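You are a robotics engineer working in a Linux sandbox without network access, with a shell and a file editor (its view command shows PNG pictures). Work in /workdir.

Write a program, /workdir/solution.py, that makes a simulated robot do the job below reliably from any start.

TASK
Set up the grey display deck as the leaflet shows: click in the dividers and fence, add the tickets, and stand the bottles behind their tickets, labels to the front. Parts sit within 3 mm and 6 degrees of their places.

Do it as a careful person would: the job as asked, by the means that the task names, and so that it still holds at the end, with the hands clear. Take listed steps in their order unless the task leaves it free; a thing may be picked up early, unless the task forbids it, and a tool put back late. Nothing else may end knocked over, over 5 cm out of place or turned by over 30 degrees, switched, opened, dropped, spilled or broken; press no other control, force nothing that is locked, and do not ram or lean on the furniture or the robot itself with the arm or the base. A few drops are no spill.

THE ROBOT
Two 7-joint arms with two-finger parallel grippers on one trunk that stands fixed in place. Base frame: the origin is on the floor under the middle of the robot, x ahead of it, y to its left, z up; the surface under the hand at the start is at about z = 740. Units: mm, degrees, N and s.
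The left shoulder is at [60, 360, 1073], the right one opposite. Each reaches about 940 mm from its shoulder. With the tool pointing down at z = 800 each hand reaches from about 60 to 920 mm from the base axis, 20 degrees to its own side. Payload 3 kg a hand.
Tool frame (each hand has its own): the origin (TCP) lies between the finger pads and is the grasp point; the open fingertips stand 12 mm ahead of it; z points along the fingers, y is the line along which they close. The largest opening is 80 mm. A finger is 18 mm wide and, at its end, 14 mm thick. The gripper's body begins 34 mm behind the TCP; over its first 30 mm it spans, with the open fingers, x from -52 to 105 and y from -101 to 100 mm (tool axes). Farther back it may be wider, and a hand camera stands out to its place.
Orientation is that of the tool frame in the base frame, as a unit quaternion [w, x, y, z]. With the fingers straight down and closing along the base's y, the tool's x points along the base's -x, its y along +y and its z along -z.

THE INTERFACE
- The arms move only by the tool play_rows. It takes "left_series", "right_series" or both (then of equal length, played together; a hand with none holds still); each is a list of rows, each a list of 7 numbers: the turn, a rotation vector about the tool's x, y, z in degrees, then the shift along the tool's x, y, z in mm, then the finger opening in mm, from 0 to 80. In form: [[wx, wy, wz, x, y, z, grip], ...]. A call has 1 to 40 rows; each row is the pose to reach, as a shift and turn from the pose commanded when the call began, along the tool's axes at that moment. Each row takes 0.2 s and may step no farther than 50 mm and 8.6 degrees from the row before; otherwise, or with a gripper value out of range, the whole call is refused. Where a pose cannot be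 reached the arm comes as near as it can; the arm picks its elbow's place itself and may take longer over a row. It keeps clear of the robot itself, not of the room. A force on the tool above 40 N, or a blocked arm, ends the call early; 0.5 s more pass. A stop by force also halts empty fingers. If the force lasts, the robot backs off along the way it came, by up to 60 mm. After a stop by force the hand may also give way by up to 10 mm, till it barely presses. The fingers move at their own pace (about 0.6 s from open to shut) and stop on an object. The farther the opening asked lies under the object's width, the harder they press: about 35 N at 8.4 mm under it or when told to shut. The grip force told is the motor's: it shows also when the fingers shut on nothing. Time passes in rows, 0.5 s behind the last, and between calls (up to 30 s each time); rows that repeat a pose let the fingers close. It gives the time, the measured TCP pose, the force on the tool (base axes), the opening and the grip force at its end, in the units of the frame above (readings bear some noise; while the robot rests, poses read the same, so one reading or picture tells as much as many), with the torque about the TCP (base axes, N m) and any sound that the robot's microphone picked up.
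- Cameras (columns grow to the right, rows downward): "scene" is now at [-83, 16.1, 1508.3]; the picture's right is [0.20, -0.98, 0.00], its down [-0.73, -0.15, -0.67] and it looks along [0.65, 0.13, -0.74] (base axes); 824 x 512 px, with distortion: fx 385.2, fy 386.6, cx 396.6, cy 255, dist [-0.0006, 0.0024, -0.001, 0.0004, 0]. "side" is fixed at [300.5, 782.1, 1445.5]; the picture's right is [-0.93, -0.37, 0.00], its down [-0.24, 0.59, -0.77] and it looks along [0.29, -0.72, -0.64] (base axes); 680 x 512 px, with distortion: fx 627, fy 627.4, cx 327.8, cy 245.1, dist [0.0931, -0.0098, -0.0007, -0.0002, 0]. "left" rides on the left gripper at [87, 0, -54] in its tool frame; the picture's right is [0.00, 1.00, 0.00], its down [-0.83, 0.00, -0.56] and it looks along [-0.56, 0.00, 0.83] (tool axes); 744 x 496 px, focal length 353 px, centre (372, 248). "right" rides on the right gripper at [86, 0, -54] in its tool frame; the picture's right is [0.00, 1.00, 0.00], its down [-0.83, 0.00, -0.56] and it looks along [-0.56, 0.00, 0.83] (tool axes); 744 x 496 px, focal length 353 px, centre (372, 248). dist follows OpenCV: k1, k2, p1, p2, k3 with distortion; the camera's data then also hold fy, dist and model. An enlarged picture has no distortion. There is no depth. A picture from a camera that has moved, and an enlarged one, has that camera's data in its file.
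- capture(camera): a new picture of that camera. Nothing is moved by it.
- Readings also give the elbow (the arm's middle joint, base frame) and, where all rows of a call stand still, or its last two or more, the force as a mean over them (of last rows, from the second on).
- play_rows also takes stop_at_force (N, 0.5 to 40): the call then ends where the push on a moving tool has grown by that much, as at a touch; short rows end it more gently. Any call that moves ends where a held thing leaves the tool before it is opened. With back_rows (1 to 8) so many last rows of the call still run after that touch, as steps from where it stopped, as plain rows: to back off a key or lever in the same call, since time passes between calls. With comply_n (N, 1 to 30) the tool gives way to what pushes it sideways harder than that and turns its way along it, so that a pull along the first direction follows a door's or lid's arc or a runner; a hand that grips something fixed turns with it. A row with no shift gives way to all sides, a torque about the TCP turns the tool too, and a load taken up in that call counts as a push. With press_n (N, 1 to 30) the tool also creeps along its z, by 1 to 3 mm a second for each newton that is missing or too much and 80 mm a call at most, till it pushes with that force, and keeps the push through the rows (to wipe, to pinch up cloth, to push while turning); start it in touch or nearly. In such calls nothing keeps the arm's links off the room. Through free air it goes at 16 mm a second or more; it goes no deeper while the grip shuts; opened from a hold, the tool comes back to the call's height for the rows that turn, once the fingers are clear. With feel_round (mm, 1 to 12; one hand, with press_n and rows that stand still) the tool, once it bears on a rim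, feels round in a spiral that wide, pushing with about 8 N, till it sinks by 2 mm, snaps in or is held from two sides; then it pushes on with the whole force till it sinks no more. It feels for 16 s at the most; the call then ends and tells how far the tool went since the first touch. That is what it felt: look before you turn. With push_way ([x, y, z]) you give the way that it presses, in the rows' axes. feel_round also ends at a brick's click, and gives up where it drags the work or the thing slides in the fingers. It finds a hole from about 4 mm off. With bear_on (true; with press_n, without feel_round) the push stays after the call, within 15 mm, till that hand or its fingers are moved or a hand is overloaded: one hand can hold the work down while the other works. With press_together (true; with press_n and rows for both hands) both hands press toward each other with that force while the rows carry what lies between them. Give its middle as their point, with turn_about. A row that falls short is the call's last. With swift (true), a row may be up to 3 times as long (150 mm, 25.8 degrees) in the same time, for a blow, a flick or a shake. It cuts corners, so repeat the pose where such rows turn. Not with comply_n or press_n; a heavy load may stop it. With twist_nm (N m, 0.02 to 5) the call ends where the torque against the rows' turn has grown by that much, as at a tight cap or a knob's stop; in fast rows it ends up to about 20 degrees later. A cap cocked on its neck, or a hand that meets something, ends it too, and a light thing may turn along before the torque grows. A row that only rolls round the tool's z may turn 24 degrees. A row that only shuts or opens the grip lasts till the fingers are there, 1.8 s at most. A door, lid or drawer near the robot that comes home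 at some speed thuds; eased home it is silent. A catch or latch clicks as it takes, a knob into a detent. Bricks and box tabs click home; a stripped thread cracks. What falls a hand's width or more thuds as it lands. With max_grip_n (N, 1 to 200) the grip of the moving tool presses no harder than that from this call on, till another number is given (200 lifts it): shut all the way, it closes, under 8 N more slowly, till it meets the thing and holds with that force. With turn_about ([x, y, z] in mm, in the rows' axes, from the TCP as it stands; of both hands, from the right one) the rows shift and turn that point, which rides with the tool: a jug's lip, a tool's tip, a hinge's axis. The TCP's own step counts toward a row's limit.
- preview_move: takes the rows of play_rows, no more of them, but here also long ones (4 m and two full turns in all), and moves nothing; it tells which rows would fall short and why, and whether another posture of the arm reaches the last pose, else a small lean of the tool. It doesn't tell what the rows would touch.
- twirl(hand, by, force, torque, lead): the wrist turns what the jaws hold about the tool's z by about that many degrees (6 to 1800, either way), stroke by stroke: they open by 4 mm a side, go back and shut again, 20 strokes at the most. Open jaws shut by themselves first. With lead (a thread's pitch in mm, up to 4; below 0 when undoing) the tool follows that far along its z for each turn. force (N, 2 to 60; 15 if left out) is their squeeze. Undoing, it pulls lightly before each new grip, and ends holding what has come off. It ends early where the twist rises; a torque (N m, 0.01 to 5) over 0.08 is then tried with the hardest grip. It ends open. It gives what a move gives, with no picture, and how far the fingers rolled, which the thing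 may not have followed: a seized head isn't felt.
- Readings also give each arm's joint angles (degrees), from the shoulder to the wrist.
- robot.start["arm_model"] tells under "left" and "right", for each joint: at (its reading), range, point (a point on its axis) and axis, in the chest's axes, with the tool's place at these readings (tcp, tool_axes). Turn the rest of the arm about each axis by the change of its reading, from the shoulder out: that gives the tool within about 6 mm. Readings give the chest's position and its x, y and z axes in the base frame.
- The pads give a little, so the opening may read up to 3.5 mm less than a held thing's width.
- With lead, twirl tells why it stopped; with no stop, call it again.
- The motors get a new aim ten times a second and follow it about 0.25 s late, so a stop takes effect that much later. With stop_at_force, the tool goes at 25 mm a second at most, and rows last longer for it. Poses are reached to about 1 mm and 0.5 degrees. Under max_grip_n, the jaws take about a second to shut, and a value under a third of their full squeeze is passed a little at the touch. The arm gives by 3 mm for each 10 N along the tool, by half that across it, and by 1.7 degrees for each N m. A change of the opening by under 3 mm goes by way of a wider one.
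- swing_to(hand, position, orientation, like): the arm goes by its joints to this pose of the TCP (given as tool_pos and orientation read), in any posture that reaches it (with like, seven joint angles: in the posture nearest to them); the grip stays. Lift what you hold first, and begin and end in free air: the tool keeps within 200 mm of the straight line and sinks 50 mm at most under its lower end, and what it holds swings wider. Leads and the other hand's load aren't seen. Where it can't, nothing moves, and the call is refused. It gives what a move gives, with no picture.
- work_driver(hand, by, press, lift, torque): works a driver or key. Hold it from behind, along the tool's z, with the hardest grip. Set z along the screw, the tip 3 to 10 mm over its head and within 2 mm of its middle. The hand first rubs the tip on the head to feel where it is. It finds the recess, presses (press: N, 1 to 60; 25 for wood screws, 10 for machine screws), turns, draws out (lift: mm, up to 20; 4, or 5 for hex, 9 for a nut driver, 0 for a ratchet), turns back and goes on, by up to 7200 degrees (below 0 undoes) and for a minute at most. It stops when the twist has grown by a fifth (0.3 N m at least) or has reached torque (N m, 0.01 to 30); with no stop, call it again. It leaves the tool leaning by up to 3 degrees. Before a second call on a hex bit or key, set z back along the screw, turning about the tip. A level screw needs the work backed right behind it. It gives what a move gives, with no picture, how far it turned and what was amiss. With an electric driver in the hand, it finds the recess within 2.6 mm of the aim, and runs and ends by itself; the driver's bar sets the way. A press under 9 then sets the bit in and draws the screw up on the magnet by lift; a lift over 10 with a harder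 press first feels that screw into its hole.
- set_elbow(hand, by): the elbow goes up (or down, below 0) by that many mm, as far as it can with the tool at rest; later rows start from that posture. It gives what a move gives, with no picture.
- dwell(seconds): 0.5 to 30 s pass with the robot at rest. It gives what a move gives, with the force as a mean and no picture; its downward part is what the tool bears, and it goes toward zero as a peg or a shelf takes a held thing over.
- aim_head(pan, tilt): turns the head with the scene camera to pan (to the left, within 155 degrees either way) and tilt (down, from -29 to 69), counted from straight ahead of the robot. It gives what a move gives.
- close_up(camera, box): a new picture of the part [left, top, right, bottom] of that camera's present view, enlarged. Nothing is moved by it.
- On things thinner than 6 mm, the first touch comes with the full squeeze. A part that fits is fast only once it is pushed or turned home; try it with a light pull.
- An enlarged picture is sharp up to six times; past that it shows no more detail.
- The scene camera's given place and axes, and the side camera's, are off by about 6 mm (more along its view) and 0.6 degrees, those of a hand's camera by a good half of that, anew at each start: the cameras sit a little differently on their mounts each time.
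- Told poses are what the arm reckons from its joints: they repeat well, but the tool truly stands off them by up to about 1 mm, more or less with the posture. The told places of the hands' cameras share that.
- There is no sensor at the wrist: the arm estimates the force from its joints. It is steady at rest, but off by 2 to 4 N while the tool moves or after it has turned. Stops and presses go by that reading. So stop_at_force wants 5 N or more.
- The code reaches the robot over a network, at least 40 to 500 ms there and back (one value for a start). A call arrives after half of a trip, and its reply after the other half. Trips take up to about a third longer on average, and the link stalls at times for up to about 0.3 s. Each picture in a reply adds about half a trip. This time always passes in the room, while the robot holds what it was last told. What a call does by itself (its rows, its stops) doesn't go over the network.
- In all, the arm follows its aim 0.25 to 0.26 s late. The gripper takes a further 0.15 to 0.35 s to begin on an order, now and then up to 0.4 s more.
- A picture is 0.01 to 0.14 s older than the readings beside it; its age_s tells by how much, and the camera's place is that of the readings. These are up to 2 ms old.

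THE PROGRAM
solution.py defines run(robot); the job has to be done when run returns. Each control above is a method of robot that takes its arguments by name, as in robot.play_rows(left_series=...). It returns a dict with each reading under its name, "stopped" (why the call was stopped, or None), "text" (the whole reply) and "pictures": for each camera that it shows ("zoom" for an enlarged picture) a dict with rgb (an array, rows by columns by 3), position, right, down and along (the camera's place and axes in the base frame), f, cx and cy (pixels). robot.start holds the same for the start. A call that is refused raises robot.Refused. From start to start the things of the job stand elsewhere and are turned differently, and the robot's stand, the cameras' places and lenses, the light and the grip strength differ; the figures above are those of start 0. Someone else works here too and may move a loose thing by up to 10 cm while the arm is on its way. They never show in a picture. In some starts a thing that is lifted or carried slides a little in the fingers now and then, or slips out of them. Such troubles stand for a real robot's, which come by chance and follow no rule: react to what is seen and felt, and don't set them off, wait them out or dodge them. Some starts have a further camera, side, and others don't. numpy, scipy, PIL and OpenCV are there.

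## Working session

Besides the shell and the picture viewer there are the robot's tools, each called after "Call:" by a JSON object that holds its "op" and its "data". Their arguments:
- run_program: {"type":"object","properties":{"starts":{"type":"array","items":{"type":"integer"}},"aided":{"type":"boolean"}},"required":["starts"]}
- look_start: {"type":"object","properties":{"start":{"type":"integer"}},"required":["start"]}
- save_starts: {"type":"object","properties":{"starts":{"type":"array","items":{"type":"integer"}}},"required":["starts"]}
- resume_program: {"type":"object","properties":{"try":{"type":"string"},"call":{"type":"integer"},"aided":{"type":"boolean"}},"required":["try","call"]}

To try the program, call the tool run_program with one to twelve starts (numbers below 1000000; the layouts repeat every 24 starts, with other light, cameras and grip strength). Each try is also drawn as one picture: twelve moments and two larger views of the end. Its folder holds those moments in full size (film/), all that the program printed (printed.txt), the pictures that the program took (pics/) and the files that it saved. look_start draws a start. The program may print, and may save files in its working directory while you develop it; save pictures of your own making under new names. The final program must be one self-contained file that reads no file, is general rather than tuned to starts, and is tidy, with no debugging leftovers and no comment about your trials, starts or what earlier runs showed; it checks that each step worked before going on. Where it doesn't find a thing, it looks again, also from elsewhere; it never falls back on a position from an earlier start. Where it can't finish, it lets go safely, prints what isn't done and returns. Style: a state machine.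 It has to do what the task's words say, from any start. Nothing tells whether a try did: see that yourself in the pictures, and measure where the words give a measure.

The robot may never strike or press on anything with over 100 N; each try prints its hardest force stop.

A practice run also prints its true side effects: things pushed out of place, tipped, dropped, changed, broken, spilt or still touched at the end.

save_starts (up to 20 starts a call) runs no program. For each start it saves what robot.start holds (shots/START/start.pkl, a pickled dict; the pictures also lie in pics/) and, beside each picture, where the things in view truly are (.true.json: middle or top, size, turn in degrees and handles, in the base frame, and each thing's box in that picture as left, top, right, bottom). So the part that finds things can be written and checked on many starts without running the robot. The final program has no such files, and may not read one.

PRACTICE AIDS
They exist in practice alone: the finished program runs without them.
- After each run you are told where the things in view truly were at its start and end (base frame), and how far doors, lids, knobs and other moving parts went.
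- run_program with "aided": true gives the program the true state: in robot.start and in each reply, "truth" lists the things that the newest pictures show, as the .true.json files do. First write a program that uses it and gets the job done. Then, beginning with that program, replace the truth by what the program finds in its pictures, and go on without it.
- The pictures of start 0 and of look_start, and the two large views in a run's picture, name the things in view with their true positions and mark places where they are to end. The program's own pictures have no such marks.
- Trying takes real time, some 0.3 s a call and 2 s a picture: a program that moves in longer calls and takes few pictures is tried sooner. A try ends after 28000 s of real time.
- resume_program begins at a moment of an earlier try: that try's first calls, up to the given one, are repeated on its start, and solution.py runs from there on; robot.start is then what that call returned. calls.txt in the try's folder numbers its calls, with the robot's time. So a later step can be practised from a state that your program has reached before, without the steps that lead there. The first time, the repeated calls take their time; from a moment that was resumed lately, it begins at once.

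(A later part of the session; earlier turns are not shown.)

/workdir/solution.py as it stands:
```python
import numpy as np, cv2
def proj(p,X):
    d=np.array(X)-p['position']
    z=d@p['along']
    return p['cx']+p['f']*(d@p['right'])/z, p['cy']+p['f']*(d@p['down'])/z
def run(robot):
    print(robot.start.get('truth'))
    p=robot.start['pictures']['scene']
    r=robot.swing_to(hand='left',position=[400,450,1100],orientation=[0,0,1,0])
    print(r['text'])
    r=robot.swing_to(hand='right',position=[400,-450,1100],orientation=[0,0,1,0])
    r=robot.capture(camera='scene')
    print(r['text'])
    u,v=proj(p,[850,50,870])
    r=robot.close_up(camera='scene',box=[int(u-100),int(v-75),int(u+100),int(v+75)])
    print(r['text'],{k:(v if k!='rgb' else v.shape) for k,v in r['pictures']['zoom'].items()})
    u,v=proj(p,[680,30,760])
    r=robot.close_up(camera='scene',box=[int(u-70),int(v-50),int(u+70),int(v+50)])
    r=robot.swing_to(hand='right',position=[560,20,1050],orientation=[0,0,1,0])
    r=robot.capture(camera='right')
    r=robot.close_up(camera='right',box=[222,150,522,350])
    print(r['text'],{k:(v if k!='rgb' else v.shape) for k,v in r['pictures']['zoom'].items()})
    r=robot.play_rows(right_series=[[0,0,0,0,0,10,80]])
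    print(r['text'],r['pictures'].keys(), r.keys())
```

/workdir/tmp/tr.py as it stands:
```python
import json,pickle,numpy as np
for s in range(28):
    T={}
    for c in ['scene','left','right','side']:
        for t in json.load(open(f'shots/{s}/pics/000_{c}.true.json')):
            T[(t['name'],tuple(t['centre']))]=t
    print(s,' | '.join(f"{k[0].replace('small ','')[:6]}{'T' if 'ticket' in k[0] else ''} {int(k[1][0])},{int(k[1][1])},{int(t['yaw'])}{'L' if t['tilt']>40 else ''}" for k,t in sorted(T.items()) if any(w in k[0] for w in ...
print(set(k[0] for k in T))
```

Call:
{"op": "run_program", "data": {"starts": [0], "aided": true}}

```text
start 0: the program ran to its end; ended at 7 s after 9 calls; force stops 0; side effects: none; picture: runs/004_start0/film.png
truly, at the start (base frame, mm): pine price ticket middle [504.0, 95.0, 759.0], turned -77.0 degrees; small pine disinfectant bottle middle [597.0, 241.0, 762.0], turned -91.0 degrees; small pine disinfectant bottle middle [623.0, 402.0, 763.0], turned -92.0 degrees; whitener price ticket middle [520.0, -67.0, 759.0], turned 35.0 degrees; small fabric whitener bottle middle [626.0, 314.0, 762.0], turned -91.0 degrees; small fabric whitener bottle middle [438.0, -45.0, 762.0], turned -173.0 degrees; rose price ticket middle [564.0, 151.0, 759.0], turned -96.0 degrees; small rose floor cleaner bottle middle [795.0, 379.0, 763.0], turned -175.0 degrees; small rose floor cleaner bottle middle [755.0, 235.0, 811.0], turned 40.0 degrees; lane divider middle [719.0, -120.0, 769.0], turned -105.0 degrees; lane divider middle [705.0, -176.0, 769.0], turned -78.0 degrees; front fence middle [588.0, -245.0, 756.0], turned -9.0 degrees; offer peg middle [560.0, 558.0, 752.0], turned 90.0 degrees; thumb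 nut middle [680.0, 493.0, 747.0], turned 90.0 degrees; offer peg middle [620.0, 558.0, 752.0], turned 90.0 degrees
truly, at the end (base frame, mm): pine price ticket middle [504.0, 95.0, 759.0], turned -77.0 degrees; small pine disinfectant bottle middle [597.0, 241.0, 762.0], turned -91.0 degrees; small pine disinfectant bottle middle [623.0, 402.0, 763.0], turned -92.0 degrees; whitener price ticket middle [520.0, -67.0, 759.0], turned 35.0 degrees; small fabric whitener bottle middle [626.0, 314.0, 762.0], turned -91.0 degrees; small fabric whitener bottle middle [438.0, -45.0, 762.0], turned -173.0 degrees; rose price ticket middle [564.0, 151.0, 759.0], turned -96.0 degrees; small rose floor cleaner bottle middle [795.0, 379.0, 763.0], turned -175.0 degrees; small rose floor cleaner bottle middle [755.0, 235.0, 811.0], turned 40.0 degrees; lane divider middle [719.0, -120.0, 769.0], turned -105.0 degrees; lane divider middle [705.0, -176.0, 769.0], turned -78.0 degrees; front fence middle [588.0, -245.0, 756.0], turned -9.0 degrees; offer peg middle [560.0, 558.0, 752.0], turned 90.0 degrees; shelf display leaflet middle [914.0, 57.0, 873.0], turned -87.0 degrees; offer peg middle [620.0, 558.0, 752.0], turned 90.0 degrees; drink mix name block middle [560.0, 645.0, 756.0], turned -85.0 degrees
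ce: [-0.4, -1.5, 0.1]
left_moment: [0.28, -0.11, 0.07]
left_finger_gap: 80.0
left_grip_force: 0.1
left_joint angles: [-4.6, -37.3, -9.0, 148.9, -5.7, 68.1, -9.9]
left_elbow: [-67.0, 363.0, 1374.0]
right_tool_pos: [568.2, -279.2, 1008.0]
right_orientation: [0.0, -0.001, 1.0, -0.001]
right_force: [0.0, -0.7, -0.3]
right_moment: [0.0, 0.1, -0.03]
right_finger_gap: 80.0
right_grip_force: 0.1
right_joint angles: [5.1, -1.3, 3.9, 130.0, 0.0, 51.3, 8.9]
right_elbow: [134.9, -348.0, 1391.0]
chest position: [-0.1, -0.1, 1073.0]
chest axes: [[1.0, 0.0002, 0.0001], [-0.0002, 1.0, 0.0001], [-0.0001, -0.0001, 1.0]]
head pan, tilt: [11.3, 48.1]
taken
3.42 times; it has an f, cx and cy of its own {'position': array([ -83.1,   16. , 1508.3]), 'right': array([ 0.1951, -0.9808,  0.    ]), 'down': array([-0.73  , -0.1452, -0.6678]), 'along': array([ 0.655 ,  0.1303, -0.7443]), 'f': 1318.5, 'cx': 232.7, 'cy': 568.7, 'age_s': 0.029, 'rgb': (511, 824, 3)}
2.48 times; it has an f, cx and cy of its own {'position': array([ 472.3,   20.3, 1102.7]), 'right': array([-0.002 ,  1.    , -0.0038]), 'down': array([0.827 , 0.0037, 0.5623]), 'along': array([ 0.5623, -0.002 , -0.827 ]), 'f': 876.0, 'cx': 372.0, 'cy': 243.0, 'age_s': 0.044, 'rgb': (496, 744, 3)}
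time_s: 7.1
left_tool_pos: [400.2, 450.2, 1100.3]
left_orientation: [0.0, 0.002, 1.0, -0.001]
left_force: [-1.5, -0.1, 0.2]
left_moment: [0.03, -0.31, 0.13]
left_finger_gap: 80.0
left_grip_force: 0.1
left_joint angles: [-4.7, -37.2, -9.0, 148.8, -5.8, 68.1, -9.9]
left_elbow: [-67.0, 363.0, 1374.0]
right_tool_pos: [559.7, 20.3, 1040.4]
right_orientation: [-0.001, 0.0, 1.0, -0.002]
right_force: [0.7, -1.5, 0.5]
right_moment: [0.06, 0.0, 0.11]
right_finger_gap: 80.0
right_grip_force: 0.1
right_joint angles: [32.3, 15.4, 5.4, 102.8, -1.8, 62.1, 38.4]
right_elbow: [194.0, -265.9, 1356.2]
right joints allow a turn about the tool's z of: [80.0, -250.0]
chest position: [-0.1, 0.0, 1073.0]
chest axes: [[1.0, 0.0, 0.0001], [0.0, 1.0, 0.0], [-0.0001, 0.0, 1.0]]
head pan, tilt: [11.3, 48.1] dict_keys([]) dict_keys(['stopped', 'text', 'time_s', 'left_tool_pos', 'left_orientation', 'left_force', 'left_moment', 'left_finger_gap', 'left_grip_force', 'left_joint angles', 'left_elbow', 'right_tool_pos', 'right_orientation', 'right_force', 'right_moment', 'right_finger_gap', 'right_grip_force', 'right_joint angles', 'right_elbow', "right joints allow a turn about the tool's z of", 'chest position', 'chest axes', 'head pan, tilt', 'truth', 'pictures'])
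```

```bash
cd /workdir; ls -R runs/004_start0; cat runs/004_start0/calls.txt; head -c 1500 runs/004_start0/printed.txt; for s in 1 2 3 4 5 6 7 8; do head -c 200 shots/$s/pics/000_side.true.json; echo; done; grep -L '"name"' shots/*/pics/*.true.json | head -3 | xargs head -c 300
```

```text
runs/004_start0:
calls.txt
film
film.png
pics
printed.txt
solution.py

runs/004_start0/film:
00_0s.png
01_0s.png
02_0s.png
03_3s.png
04_3s.png
05_3s.png
06_3s.png
07_3s.png
08_3s.png
09_7s.png
10_7s.png
11_7s.png

runs/004_start0/pics:
000_left.json
000_left.png
000_right.json
000_right.png
000_scene.json
000_scene.png
000_side.json
000_side.png
003_scene.json
003_scene.png
004_zoom.json
004_zoom.png
005_zoom.json
005_zoom.png
007_right.json
007_right.png
008_zoom.json
008_zoom.png
1 1.4 s swing_to
2 3.2 s swing_to
3 3.3 s capture
4 3.4 s close_up
5 3.6 s close_up
6 6.0 s swing_to
7 6.1 s capture
8 6.2 s close_up
9 7.1 s play_rows
[{'name': 'pine price ticket', 'centre': [504.0, 95.0, 759.0], 'size': [50.0, 12.0, 38.0], 'yaw': -77.0, 'tilt': 0, 'foot_top_z': [740.0, 778.0]}, {'name': 'small pine disinfectant bottle', 'centre': [597.0, 241.0, 762.0], 'size': [48.0, 48.0, 142.0], 'yaw': -91.0, 'tilt': 91, 'foot_top_z': [728.0, 796.0]}, {'name': 'small pine disinfectant bottle', 'centre': [623.0, 402.0, 763.0], 'size': [48.0, 48.0, 142.0], 'yaw': -92.0, 'tilt': 91, 'foot_top_z': [732.0, 794.0]}, {'name': 'whitener price ticket', 'centre': [520.0, -67.0, 759.0], 'size': [50.0, 12.0, 38.0], 'yaw': 35.0, 'tilt': 0, 'foot_top_z': [740.0, 778.0]}, {'name': 'small fabric whitener bottle', 'centre': [626.0, 314.0, 762.0], 'size': [48.0, 48.0, 142.0], 'yaw': -91.0, 'tilt': 91, 'foot_top_z': [728.0, 796.0]}, {'name': 'small fabric whitener bottle', 'centre': [438.0, -45.0, 762.0], 'size': [48.0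, 48.0, 142.0], 'yaw': -173.0, 'tilt': 91, 'foot_top_z': [728.0, 796.0]}, {'name': 'rose price ticket', 'centre': [564.0, 151.0, 759.0], 'size': [50.0, 12.0, 38.0], 'yaw': -96.0, 'tilt': 0, 'foot_top_z': [740.0, 778.0]}, {'name': 'small rose floor cleaner bottle', 'centre': [795.0, 379.0, 763.0], 'size': [48.0, 48.0, 142.0], 'yaw': -175.0, 'tilt': 91, 'foot_top_z': [732.0, 794.0]}, {'name': 'small rose floor cleaner bottle', 'centre': [755.0, 235.0, 811.0], 'size': [48.0, 48.0, 142.0], 'yaw': 40.0, 'tilt': 0, 'foot_top_z': [740.0, 882.0]}, {'name': 'lane divider', 'centre': [719.0, -120.0, 769.0], 'size': [12.0, 120.0, 58.0]{"time_s": 0.0, "things": [{"name": "pine price ticket", "centre": [540.0, -15.0, 759.0], "size": [50.0, 12.0, 38.0], "yaw": 112.0, "tilt": 0, "foot_top_z": [740.0, 778.0], "box": [347, 262, 355, 297]
{"time_s": 0.0, "things": [{"name": "pine price ticket", "centre": [577.0, 127.0, 759.0], "size": [50.0, 12.0, 38.0], "yaw": -168.0, "tilt": 0, "foot_top_z": [740.0, 778.0], "box": [361, 211, 384, 234
{"time_s": 0.0, "things": [{"name": "pine price ticket", "centre": [559.0, 139.0, 759.0], "size": [50.0, 12.0, 38.0], "yaw": -152.0, "tilt": 0, "foot_top_z": [740.0, 778.0], "box": [381, 260, 412, 280
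{"time_s": 0.0, "things": [{"name": "pine price ticket", "centre": [523.0, 74.0, 759.0], "size": [50.0, 12.0, 38.0], "yaw": -61.0, "tilt": 0, "foot_top_z": [740.0, 778.0], "box": [368, 272, 376, 304]}
{"time_s": 0.0, "things": [{"name": "pine price ticket", "centre": [572.0, 95.0, 759.0], "size": [50.0, 12.0, 38.0], "yaw": -37.0, "tilt": 0, "foot_top_z": [740.0, 778.0], "box": [374, 249, 395, 285]}
{"time_s": 0.0, "things": [{"name": "pine price ticket", "centre": [565.0, 93.0, 759.0], "size": [50.0, 12.0, 38.0], "yaw": -117.0, "tilt": 0, "foot_top_z": [740.0, 778.0], "box": [283, 195, 308, 219]
{"time_s": 0.0, "things": [{"name": "pine price ticket", "centre": [559.0, 40.0, 759.0], "size": [50.0, 12.0, 38.0], "yaw": -72.0, "tilt": 0, "foot_top_z": [740.0, 778.0], "box": [234, 226, 251, 256]}
{"time_s": 0.0, "things": [{"name": "pine price ticket", "centre": [592.0, 86.0, 759.0], "size": [50.0, 12.0, 38.0], "yaw": -67.0, "tilt": 0, "foot_top_z": [740.0, 778.0], "box": [338, 242, 361, 263]}
```

View /workdir/runs/004_start0/film.png

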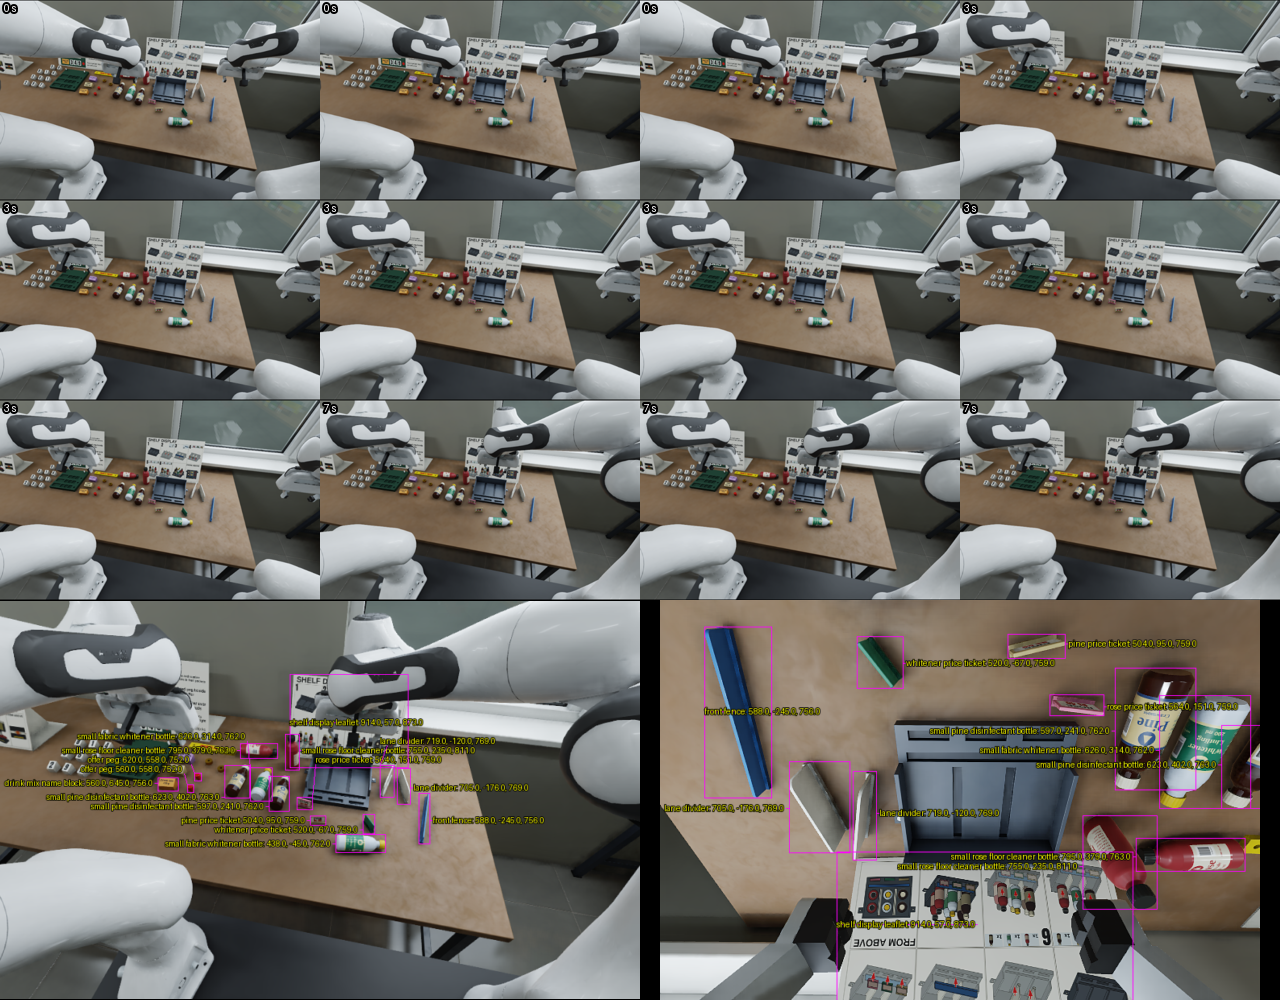

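View /workdir/runs/004_start0/pics/004_zoom.png

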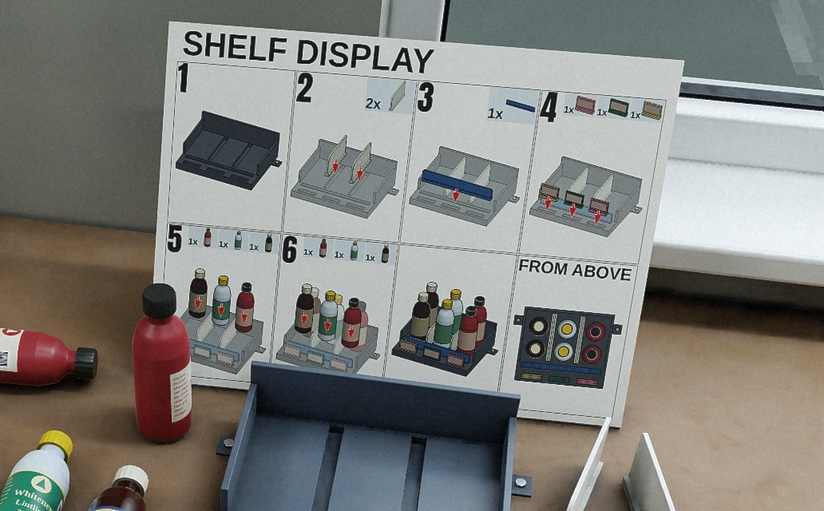

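View /workdir/runs/004_start0/pics/005_zoom.png

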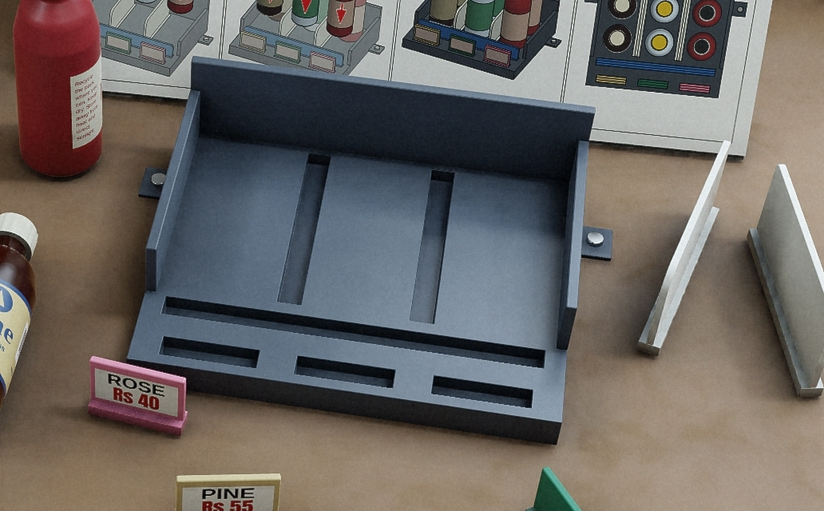

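View /workdir/runs/004_start0/pics/008_zoom.png

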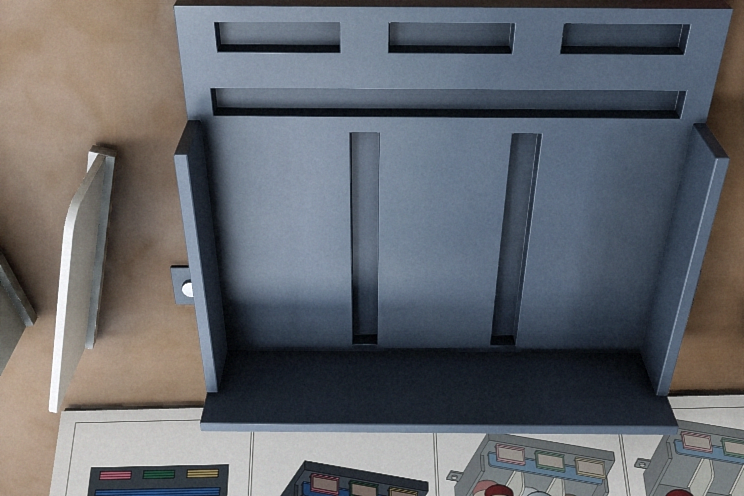

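```bash
cd /workdir; sed -i "s/for t in json.load(open(f'shots\/{s}\/pics\/000_{c}.true.json')):/for t in json.load(open(f'shots\/{s}\/pics\/000_{c}.true.json'))['things']:/" tmp/tr.py; python3 tmp/tr.py; python3 -c "
import json
d=json.load(open('shots/0/pics/000_scene.true.json')); print(d.keys())"
```

```text
0 front  588,-245,-9 | lane d 705,-176,-78 | lane d 719,-120,-105 | pine pT 504,95,-77 | rose pT 564,151,-96 | fabric 438,-45,-173L | fabric 626,314,-91L | pine d 597,241,-91L | pine d 623,402,-92L | rose f 755,235,40 | rose f 795,379,-175L | whitenT 520,-67,35
1 front  721,-306,-1 | lane d 594,-195,-61 | lane d 734,-181,-95 | pine pT 540,-15,112 | rose pT 547,72,-86 | fabric 470,-180,-178L | fabric 580,267,-91L | pine d 597,176,-84L | pine d 627,366,-87L | rose f 748,186,40 | rose f 787,315,-168L | whitenT 483,-55,-76
2 front  753,-216,-27 | lane d 742,-66,-110 | lane d 769,-120,-87 | pine pT 577,127,-168 | rose pT 598,180,-91 | fabric 571,-118,-177L | fabric 681,376,-89L | pine d 665,260,-92L | pine d 682,465,-85L | rose f 795,291,45 | rose f 889,434,149L | whitenT 648,-86,-130
3 front  843,-148,24 | lane d 718,-14,-95 | lane d 726,-66,-101 | pine pT 559,139,-152 | rose pT 598,207,-93 | fabric 601,-64,-179L | fabric 648,416,-86L | pine d 608,525,-83L | pine d 627,322,-92L | rose f 779,392,165 | rose f 874,481,-173L | whitenT 582,55,-80
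4 front  704,-264,-27 | lane d 601,-169,-76 | lane d 645,-114,-99 | pine pT 523,74,-61 | rose pT 534,146,-151 | fabric 454,-65,-160L | fabric 592,325,-85L | pine d 621,220,-92L | pine d 622,414,-91L | rose f 757,242,43 | rose f 843,371,171L | whitenT 557,-51,-93
5 front  828,-199,-7 | lane d 752,-118,-88 | lane d 768,-68,-79 | pine pT 572,95,-37 | rose pT 570,176,20 | fabric 557,-141,158L | fabric 676,363,-91L | pine d 634,285,-92L | pine d 696,470,-81L | rose f 802,293,41 | rose f 897,426,-159L | whitenT 656,-86,-77
6 front  841,-201,12 | lane d 732,-61,-91 | lane d 779,-123,-73 | pine pT 565,93,-117 | rose pT 514,100,-66 | fabric 564,-147,-179L | fabric 675,364,-91L | pine d 681,293,-89L | pine d 683,446,-89L | rose f 807,286,45 | rose f 825,419,-172L | whitenT 563,-5,-81
7 front  762,-189,20 | lane d 722,-115,-92 | lane d 776,-72,-102 | pine pT 559,40,-72 | rose pT 555,170,140 | fabric 546,-117,162L | fabric 675,364,-91L | pine d 655,450,-97L | pine d 681,293,-89L | rose f 803,283,44 | rose f 893,424,-156L | whitenT 600,80,-81
8 front  763,-224,9 | lane d 696,-109,-111 | lane d 778,-161,-88 | pine pT 592,86,-67 | rose pT 617,157,125 | fabric 490,-64,148L | fabric 676,314,-91L | pine d 656,413,-105L | pine d 668,234,-86L | rose f 801,226,49 | rose f 807,385,170L | whitenT 583,-68,-74
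9 front  610,-253,-2 | lane d 677,-113,-90 | lane d 690,-171,-109 | pine pT 546,42,-98 | rose pT 563,137,136 | fabric 490,-144,151L | fabric 636,325,-84L | pine d 586,417,-88L | pine d 625,236,-94L | rose f 755,235,40 | rose f 832,358,178L | whitenT 560,-19,149
10 front  703,-321,3 | lane d 689,-218,-114 | lane d 751,-287,-91 | pine pT 590,-76,-65 | rose pT 554,1,-161 | fabric 511,-159,-174L | fabric 682,222,-97L | pine d 668,315,-92L | pine d 681,143,-89L | rose f 806,151,42 | rose f 900,261,169L | whitenT 595,-149,-104
11 front  738,-208,-26 | lane d 647,-69,-116 | lane d 737,-136,-92 | pine pT 524,136,-95 | rose pT 480,191,0 | fabric 461,-41,-177L | fabric 619,368,-90L | pine d 570,279,-95L | pine d 620,458,-89L | rose f 719,286,55 | rose f 845,425,-156L | whitenT 539,27,-34
12 front  769,-302,6 | lane d 624,-238,-92 | lane d 721,-169,-85 | pine pT 522,9,-63 | rose pT 510,99,-80 | fabric 448,-127,-164L | fabric 626,263,-91L | pine d 601,184,-84L | pine d 620,351,-97L | rose f 755,185,40 | rose f 857,316,157L | whitenT 563,-114,-150
13 front  728,-267,3 | lane d 620,-193,-119 | lane d 760,-157,-92 | pine pT 569,82,-77 | rose pT 535,13,75 | fabric 487,-166,156L | fabric 670,276,-95L | pine d 669,380,-87L | pine d 681,193,-89L | rose f 805,185,40 | rose f 820,309,174L | whitenT 545,-46,26
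14 front  853,-264,-22 | lane d 805,-183,-106 | lane d 805,-114,-85 | pine pT 591,60,35 | rose pT 636,152,-172 | fabric 611,-175,-171L | fabric 639,331,-92L | pine d 726,231,-88L | pine d 739,422,-84L | rose f 851,249,41 | rose f 885,386,172L | whitenT 630,111,-164
15 front  763,-253,-19 | lane d 691,-123,-111 | lane d 722,-188,-95 | pine pT 554,48,-71 | rose pT 516,90,-89 | fabric 461,-56,149L | fabric 626,314,-91L | pine d 548,412,-107L | pine d 614,240,-94L | rose f 755,235,40 | rose f 805,369,-174L | whitenT 559,-102,-101
16 front  654,-252,7 | lane d 605,-109,-113 | lane d 717,-202,-85 | pine pT 519,59,6 | rose pT 525,148,-106 | fabric 453,-67,157L | fabric 626,327,-93L | pine d 602,233,-97L | pine d 602,417,-91L | rose f 751,244,55 | rose f 865,360,-164L | whitenT 557,5,-106
17 front  784,-169,-3 | lane d 594,-156,-90 | lane d 634,-39,-89 | pine pT 529,88,-103 | rose pT 530,182,-112 | fabric 457,-29,-178L | fabric 625,364,-91L | pine d 525,448,-92L | pine d 587,281,-91L | rose f 730,282,-68 | rose f 768,426,175L | whitenT 481,142,-59
18 front  770,-244,5 | lane d 675,-197,-85 | lane d 691,-137,-91 | pine pT 560,27,-175 | rose pT 518,141,-106 | fabric 537,-202,154L | fabric 617,319,-88L | pine d 620,231,-90L | pine d 647,421,-82L | rose f 755,235,40 | rose f 820,366,-172L | whitenT 490,29,-83
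19 front  701,-172,-10 | lane d 664,-37,-90 | lane d 758,-98,-102 | pine pT 523,128,-46 | rose pT 515,312,59 | fabric 518,-94,177L | fabric 556,415,-91L | pine d 631,343,-89L | pine d 644,517,-83L | rose f 755,335,40 | rose f 787,466,-180L | whitenT 512,46,-123
20 front  716,-225,11 | lane d 670,-64,-110 | lane d 709,-128,-76 | pine pT 507,148,-104 | rose pT 508,226,3 | fabric 531,-101,-178L | fabric 625,364,-91L | pine d 565,455,-82L | pine d 634,281,-91L | rose f 756,304,34 | rose f 850,425,168L | whitenT 499,81,8
21 front  681,-223,31 | lane d 634,-84,-86 | lane d 719,-124,-84 | pine pT 557,115,-36 | rose pT 516,192,-92 | fabric 494,-129,171L | fabric 632,358,-97L | pine d 612,264,-87L | pine d 623,471,-91L | rose f 750,269,50 | rose f 870,410,-179L | whitenT 509,41,127
22 front  792,-308,-33 | lane d 641,-166,-108 | lane d 675,-222,-93 | pine pT 516,57,-81 | rose pT 551,82,-91 | fabric 474,-150,179L | fabric 626,264,-91L | pine d 573,177,-81L | pine d 613,363,-73L | rose f 755,185,40 | rose f 783,312,177L | whitenT 550,-129,-107
23 front  736,-262,-5 | lane d 619,-192,-56 | lane d 638,-108,-72 | pine pT 509,34,-113 | rose pT 519,104,-108 | fabric 517,-178,178L | fabric 614,312,-96L | pine d 526,219,-89L | pine d 540,419,-75L | rose f 746,234,40 | rose f 746,362,169L | whitenT 538,-61,-91
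24 front  588,-245,-9 | lane d 705,-176,-78 | lane d 719,-120,-105 | pine pT 504,95,-77 | rose pT 564,151,-96 | fabric 438,-45,-173L | fabric 626,314,-91L | pine d 597,241,-91L | pine d 623,402,-92L | rose f 755,235,40 | rose f 795,379,-175L | whitenT 520,-67,35
25 front  721,-307,-1 | lane d 594,-196,-61 | lane d 734,-182,-95 | pine pT 540,-15,112 | rose pT 547,72,-86 | fabric 470,-180,-178L | fabric 580,266,-91L | pine d 597,176,-84L | pine d 627,366,-87L | rose f 748,186,40 | rose f 787,315,-169L | whitenT 483,-56,-76
26 front  753,-216,-27 | lane d 742,-66,-110 | lane d 769,-120,-87 | pine pT 577,127,-168 | rose pT 598,180,-91 | fabric 571,-118,-177L | fabric 681,376,-89L | pine d 665,260,-92L | pine d 682,465,-85L | rose f 795,291,45 | rose f 889,434,149L | whitenT 648,-86,-130
27 front  843,-148,24 | lane d 718,-14,-95 | lane d 726,-66,-101 | pine pT 559,139,-152 | rose pT 598,207,-93 | fabric 601,-64,-179L | fabric 648,416,-86L | pine d 608,525,-83L | pine d 627,322,-92L | rose f 779,392,165 | rose f 874,481,-173L | whitenT 582,55,-80
{'front fence', 'whitener price ticket', 'pine price ticket', 'lane divider', 'offer peg', 'rose price ticket', 'small fabric whitener bottle', 'thumb nut', 'small rose floor cleaner bottle', 'small pine disinfectant bottle'}
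dict_keys(['time_s', 'things'])
```

```bash
cd /workdir; mkdir -p src
cat > src/exp_lib.py <<'E'
import numpy as np, cv2, pickle
from scipy.spatial.transform import Rotation as Rot
DOWN=np.array([[-1.,0,0],[0,1,0],[0,0,-1]])
def rz(d): return Rot.from_euler('z',d,degrees=True).as_matrix()
def ry(d): return Rot.from_euler('y',d,degrees=True).as_matrix()
def quat(R):
    q=Rot.from_matrix(R).as_quat(); return [float(q[3]),*map(float,q[:3])]
def pose(r,h):
    q=r[h+'_orientation']; return np.array(r[h+'_tool_pos']),Rot.from_quat([*q[1:],q[0]]).as_matrix()
def proj(p,X):
    d=np.array(X)-p['position']
    z=d@p['along']
    return p['cx']+p['f']*(d@p['right'])/z, p['cy']+p['f']*(d@p['down'])/z
def view(target,dist,az,tilt=0,off=-8):
    R=rz(az)@ry(-tilt)@DOWN
    a=np.radians(34.3+off)
    d=R@np.array([-np.sin(a),0,np.cos(a)])
    c=np.array(target)-dist*d
    return c-R@np.array([86.5,0,-54]),R
def zoom(robot,h,p,R,target,size):
    cam=dict(position=p+R@np.array([86.5,0,-54]),right=R[:,1],down=R@np.array([-.8265,0,-.563]),along=R@np.array([-.563,0,.8265]),f=353.2,cx=372,cy=248)
    u,v=proj(cam,target); w=353.2*size/np.linalg.norm(cam['position']-target)/2
    w=min(w,372); hh=w*2/3
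    u=np.clip(u,w,744-w); v=np.clip(v,hh,496-hh)
    return robot.close_up(camera=h,box=[int(u-w),int(v-hh),int(u+w),int(v+hh)])
def shot(robot,h,target,dist,az,size,tilt=0):
    p,R=view(target,dist,az,tilt)
    try: r=robot.swing_to(hand=h,position=p.tolist(),orientation=quat(R))
    except robot.Refused as e:
        print('refused',target,az,e); return
    print(h,np.round(p),az,r[h+'_joint angles'],r['stopped'])
    zoom(robot,h,*pose(r,h),np.array(target,float),size)
E
cat src/exp_lib.py > solution.py; cat >> solution.py <<'E'
def run(robot):
    p=robot.start['pictures']['scene']
    robot.swing_to(hand='left',position=[400,450,1100],orientation=[0,0,1,0])
    robot.swing_to(hand='right',position=[400,-450,1100],orientation=[0,0,1,0])
    robot.close_up(camera='scene',box=[462,155,532,215])
    robot.close_up(camera='scene',box=[405,105,530,160])
    D=[690,30,765]
    for az,d,t in [(0,330,0),(50,330,0),(-50,330,0),(85,330,-10),(0,300,-26),(0,420,20)]:
        shot(robot,'right',D,d,az,380,t)
    shot(robot,'right',[890,-75,800],260,0,150,30)
    shot(robot,'right',[705,-176,770],260,100,180,25)
    shot(robot,'right',[705,-176,770],260,12,130,10)
    shot(robot,'right',[588,-245,755],260,80,260,20)
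    shot(robot,'right',[588,-245,755],280,-9,130,25)
    shot(robot,'right',[504,95,760],240,13,90,25)
    shot(robot,'right',[504,95,760],240,100,90,25)
    shot(robot,'right',[520,-67,760],240,-50,90,20)
    robot.swing_to(hand='right',position=[400,-450,1100],orientation=[0,0,1,0])
    for az,d,t in [(0,330,0),(40,330,0),(-50,360,0),(-85,380,-10)]:
        shot(robot,'left',D,d,az,380,t)
    for az in (0,-50,-100):
        shot(robot,'left',[755,235,811],280,az,230,25)
    shot(robot,'left',[615,320,764],300,0,300,-20)
E
```

```text
(no output)
```

Call:
{"op": "run_program", "data": {"starts": [0]}}

```text
start 0: the program ran to its end; ended at 68 s after 48 calls; force stops 0; side effects: none; picture: runs/005_start0/film.png
truly, at the start (base frame, mm): pine price ticket middle [504.0, 95.0, 759.0], turned -77.0 degrees; small pine disinfectant bottle middle [597.0, 241.0, 762.0], turned -91.0 degrees; small pine disinfectant bottle middle [623.0, 402.0, 763.0], turned -92.0 degrees; whitener price ticket middle [520.0, -67.0, 759.0], turned 35.0 degrees; small fabric whitener bottle middle [626.0, 314.0, 762.0], turned -91.0 degrees; small fabric whitener bottle middle [438.0, -45.0, 762.0], turned -173.0 degrees; rose price ticket middle [564.0, 151.0, 759.0], turned -96.0 degrees; small rose floor cleaner bottle middle [795.0, 379.0, 763.0], turned -175.0 degrees; small rose floor cleaner bottle middle [755.0, 235.0, 811.0], turned 40.0 degrees; lane divider middle [719.0, -120.0, 769.0], turned -105.0 degrees; lane divider middle [705.0, -176.0, 769.0], turned -78.0 degrees; front fence middle [588.0, -245.0, 756.0], turned -9.0 degrees; offer peg middle [560.0, 558.0, 752.0], turned 90.0 degrees; thumb nut middle [680.0, 493.0, 747.0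], turned 90.0 degrees; offer peg middle [620.0, 558.0, 752.0], turned 90.0 degrees
truly, at the end (base frame, mm): pine price ticket middle [504.0, 95.0, 759.0], turned -77.0 degrees; small pine disinfectant bottle middle [597.0, 241.0, 762.0], turned -91.0 degrees; small pine disinfectant bottle middle [623.0, 402.0, 763.0], turned -92.0 degrees; whitener price ticket middle [520.0, -67.0, 759.0], turned 35.0 degrees; small fabric whitener bottle middle [626.0, 314.0, 762.0], turned -91.0 degrees; small fabric whitener bottle middle [438.0, -45.0, 762.0], turned -173.0 degrees; rose price ticket middle [564.0, 151.0, 759.0], turned -96.0 degrees; small rose floor cleaner bottle middle [795.0, 379.0, 763.0], turned -175.0 degrees; small rose floor cleaner bottle middle [755.0, 235.0, 811.0], turned 40.0 degrees; lane divider middle [719.0, -120.0, 769.0], turned -105.0 degrees; lane divider middle [705.0, -176.0, 769.0], turned -78.0 degrees; front fence middle [588.0, -245.0, 756.0], turned -9.0 degrees; thumb nut middle [680.0, 493.0, 747.0], turned 90.0 degrees; offer peg middle [620.0, 558.0, 752.0], turned 90.0 degrees; thumb nut middle [710.0, 555.0, 747.0], turned 90.0 degrees; offer peg middle [560.0, 558.0, 752.0], turned 90.0 degrees
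right [ 630.   30. 1007.] 0 [39.5, 28.5, -6.3, 88.1, 3.5, 63.7, 32.5] None
right [ 652.  -16. 1007.] 50 [5.8, 30.3, 30.1, 90.0, -16.4, 63.9, -10.5] None
right [ 652.   76. 1007.] -50 [60.2, 42.8, -35.5, 72.4, 24.6, 72.1, 74.7] None
right [ 689.   13. 1014.] 85 [21.0, 43.7, 19.3, 63.0, -20.9, 82.4, -44.9] None
refused [690, 30, 765] 0 it found no way there; nothing moved
right [ 486.   30. 1034.] 0 [40.2, 1.6, 4.7, 126.6, -22.4, 39.4, 60.5] None
right [776. -75. 941.] 0 [30.2, 37.3, -9.5, 94.3, -15.3, 22.3, 36.9] None
right [ 723. -276.  920.] 100 [-28.2, 38.1, 35.7, 96.5, 4.5, 54.6, -100.6] None
right [ 647. -188.  941.] 12 [48.2, 18.9, -32.3, 120.5, 16.4, 34.2, -6.9] None
right [ 573. -332.  913.] 80 [-24.9, 8.7, 24.4, 135.6, 27.7, 36.5, -103.2] None
right [ 472. -227.  918.] -9 [-54.7, -52.6, 91.2, 154.5, 84.3, 32.6, -23.1] None
right [420.  76. 898.] 13 [-48.3, -58.3, 105.0, 130.1, 73.8, 34.5, -3.0] None
right [519.  10. 898.] 100 [-27.4, 39.3, 61.9, 126.0, -22.4, 26.7, -54.8] None
right [473. -10. 905.] -50 [-57.6, -73.5, 95.4, 123.3, 61.8, 64.8, 57.1] None
left [ 630.   30. 1007.] 0 [32.7, 22.5, -3.1, 97.4, 1.6, 60.2, 29.1] None
left [ 644.   -8. 1007.] 40 [60.0, 32.9, -35.2, 87.7, 20.2, 65.8, 60.9] None
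left [ 643.   86. 1034.] -50 [2.1, 20.3, 26.2, 99.1, -9.9, 62.9, -18.4] None
left [ 687.   61. 1062.] -85 [11.7, 33.1, 22.7, 74.1, -20.4, 81.7, -49.3] None
left [638. 235. 974.] 0 [41.1, 8.5, -28.8, 134.1, -6.0, 14.3, 18.9] None
left [680. 325. 974.] -50 [-41.5, 17.9, 43.6, 122.4, 14.4, 29.0, -62.5] None
left [775. 351. 974.] -100 [-18.1, 40.9, 18.5, 75.9, 12.9, 71.2, -108.3] None
left [645. 320. 982.] 0 [31.5, 27.0, -32.9, 96.9, 13.9, 80.7, -5.7] None
```

```bash
cd /workdir; ls runs/005_start0/pics | grep png | tr '\n' ' '; cat > tmp/mont.py <<'E'
import sys,cv2,numpy as np
out,cols,scale=sys.argv[1],int(sys.argv[2]),float(sys.argv[3])
ims=[]
for f in sys.argv[4:]:
    im=cv2.imread(f); im=cv2.resize(im,(int(744*scale),int(496*scale)),interpolation=cv2.INTER_AREA)
    cv2.putText(im,f.split('/')[-1][:-4],(4,14),0,0.5,(0,255,255),1); ims.append(im)
while len(ims)%cols: ims.append(np.zeros_like(ims[0]))
cv2.imwrite(out,np.vstack([np.hstack(ims[i:i+cols]) for i in range(0,len(ims),cols)]))
E
cd runs/005_start0/pics; F=($(ls *zoom.png)); python3 /workdir/tmp/mont.py /workdir/tmp/m1.png 2 1 ${F[0]} ${F[1]} ${F[7]} ${F[2]};  python3 /workdir/tmp/mont.py /workdir/tmp/m2.png 2 1 ${F[@]:8:6};  python3 /workdir/tmp/mont.py /workdir/tmp/m3.png 2 1 ${F[@]:19:4}
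```

```text
000_left.png 000_right.png 000_scene.png 000_side.png 003_zoom.png 004_zoom.png 007_zoom.png 009_zoom.png 011_zoom.png 014_zoom.png 017_zoom.png 020_zoom.png 022_zoom.png 025_zoom.png 027_zoom.png 030_zoom.png 032_zoom.png 035_zoom.png 037_zoom.png 041_zoom.png 043_zoom.png 046_zoom.png 049_zoom.png 051_zoom.png 054_zoom.png 056_zoom.png 059_zoom.png 
```

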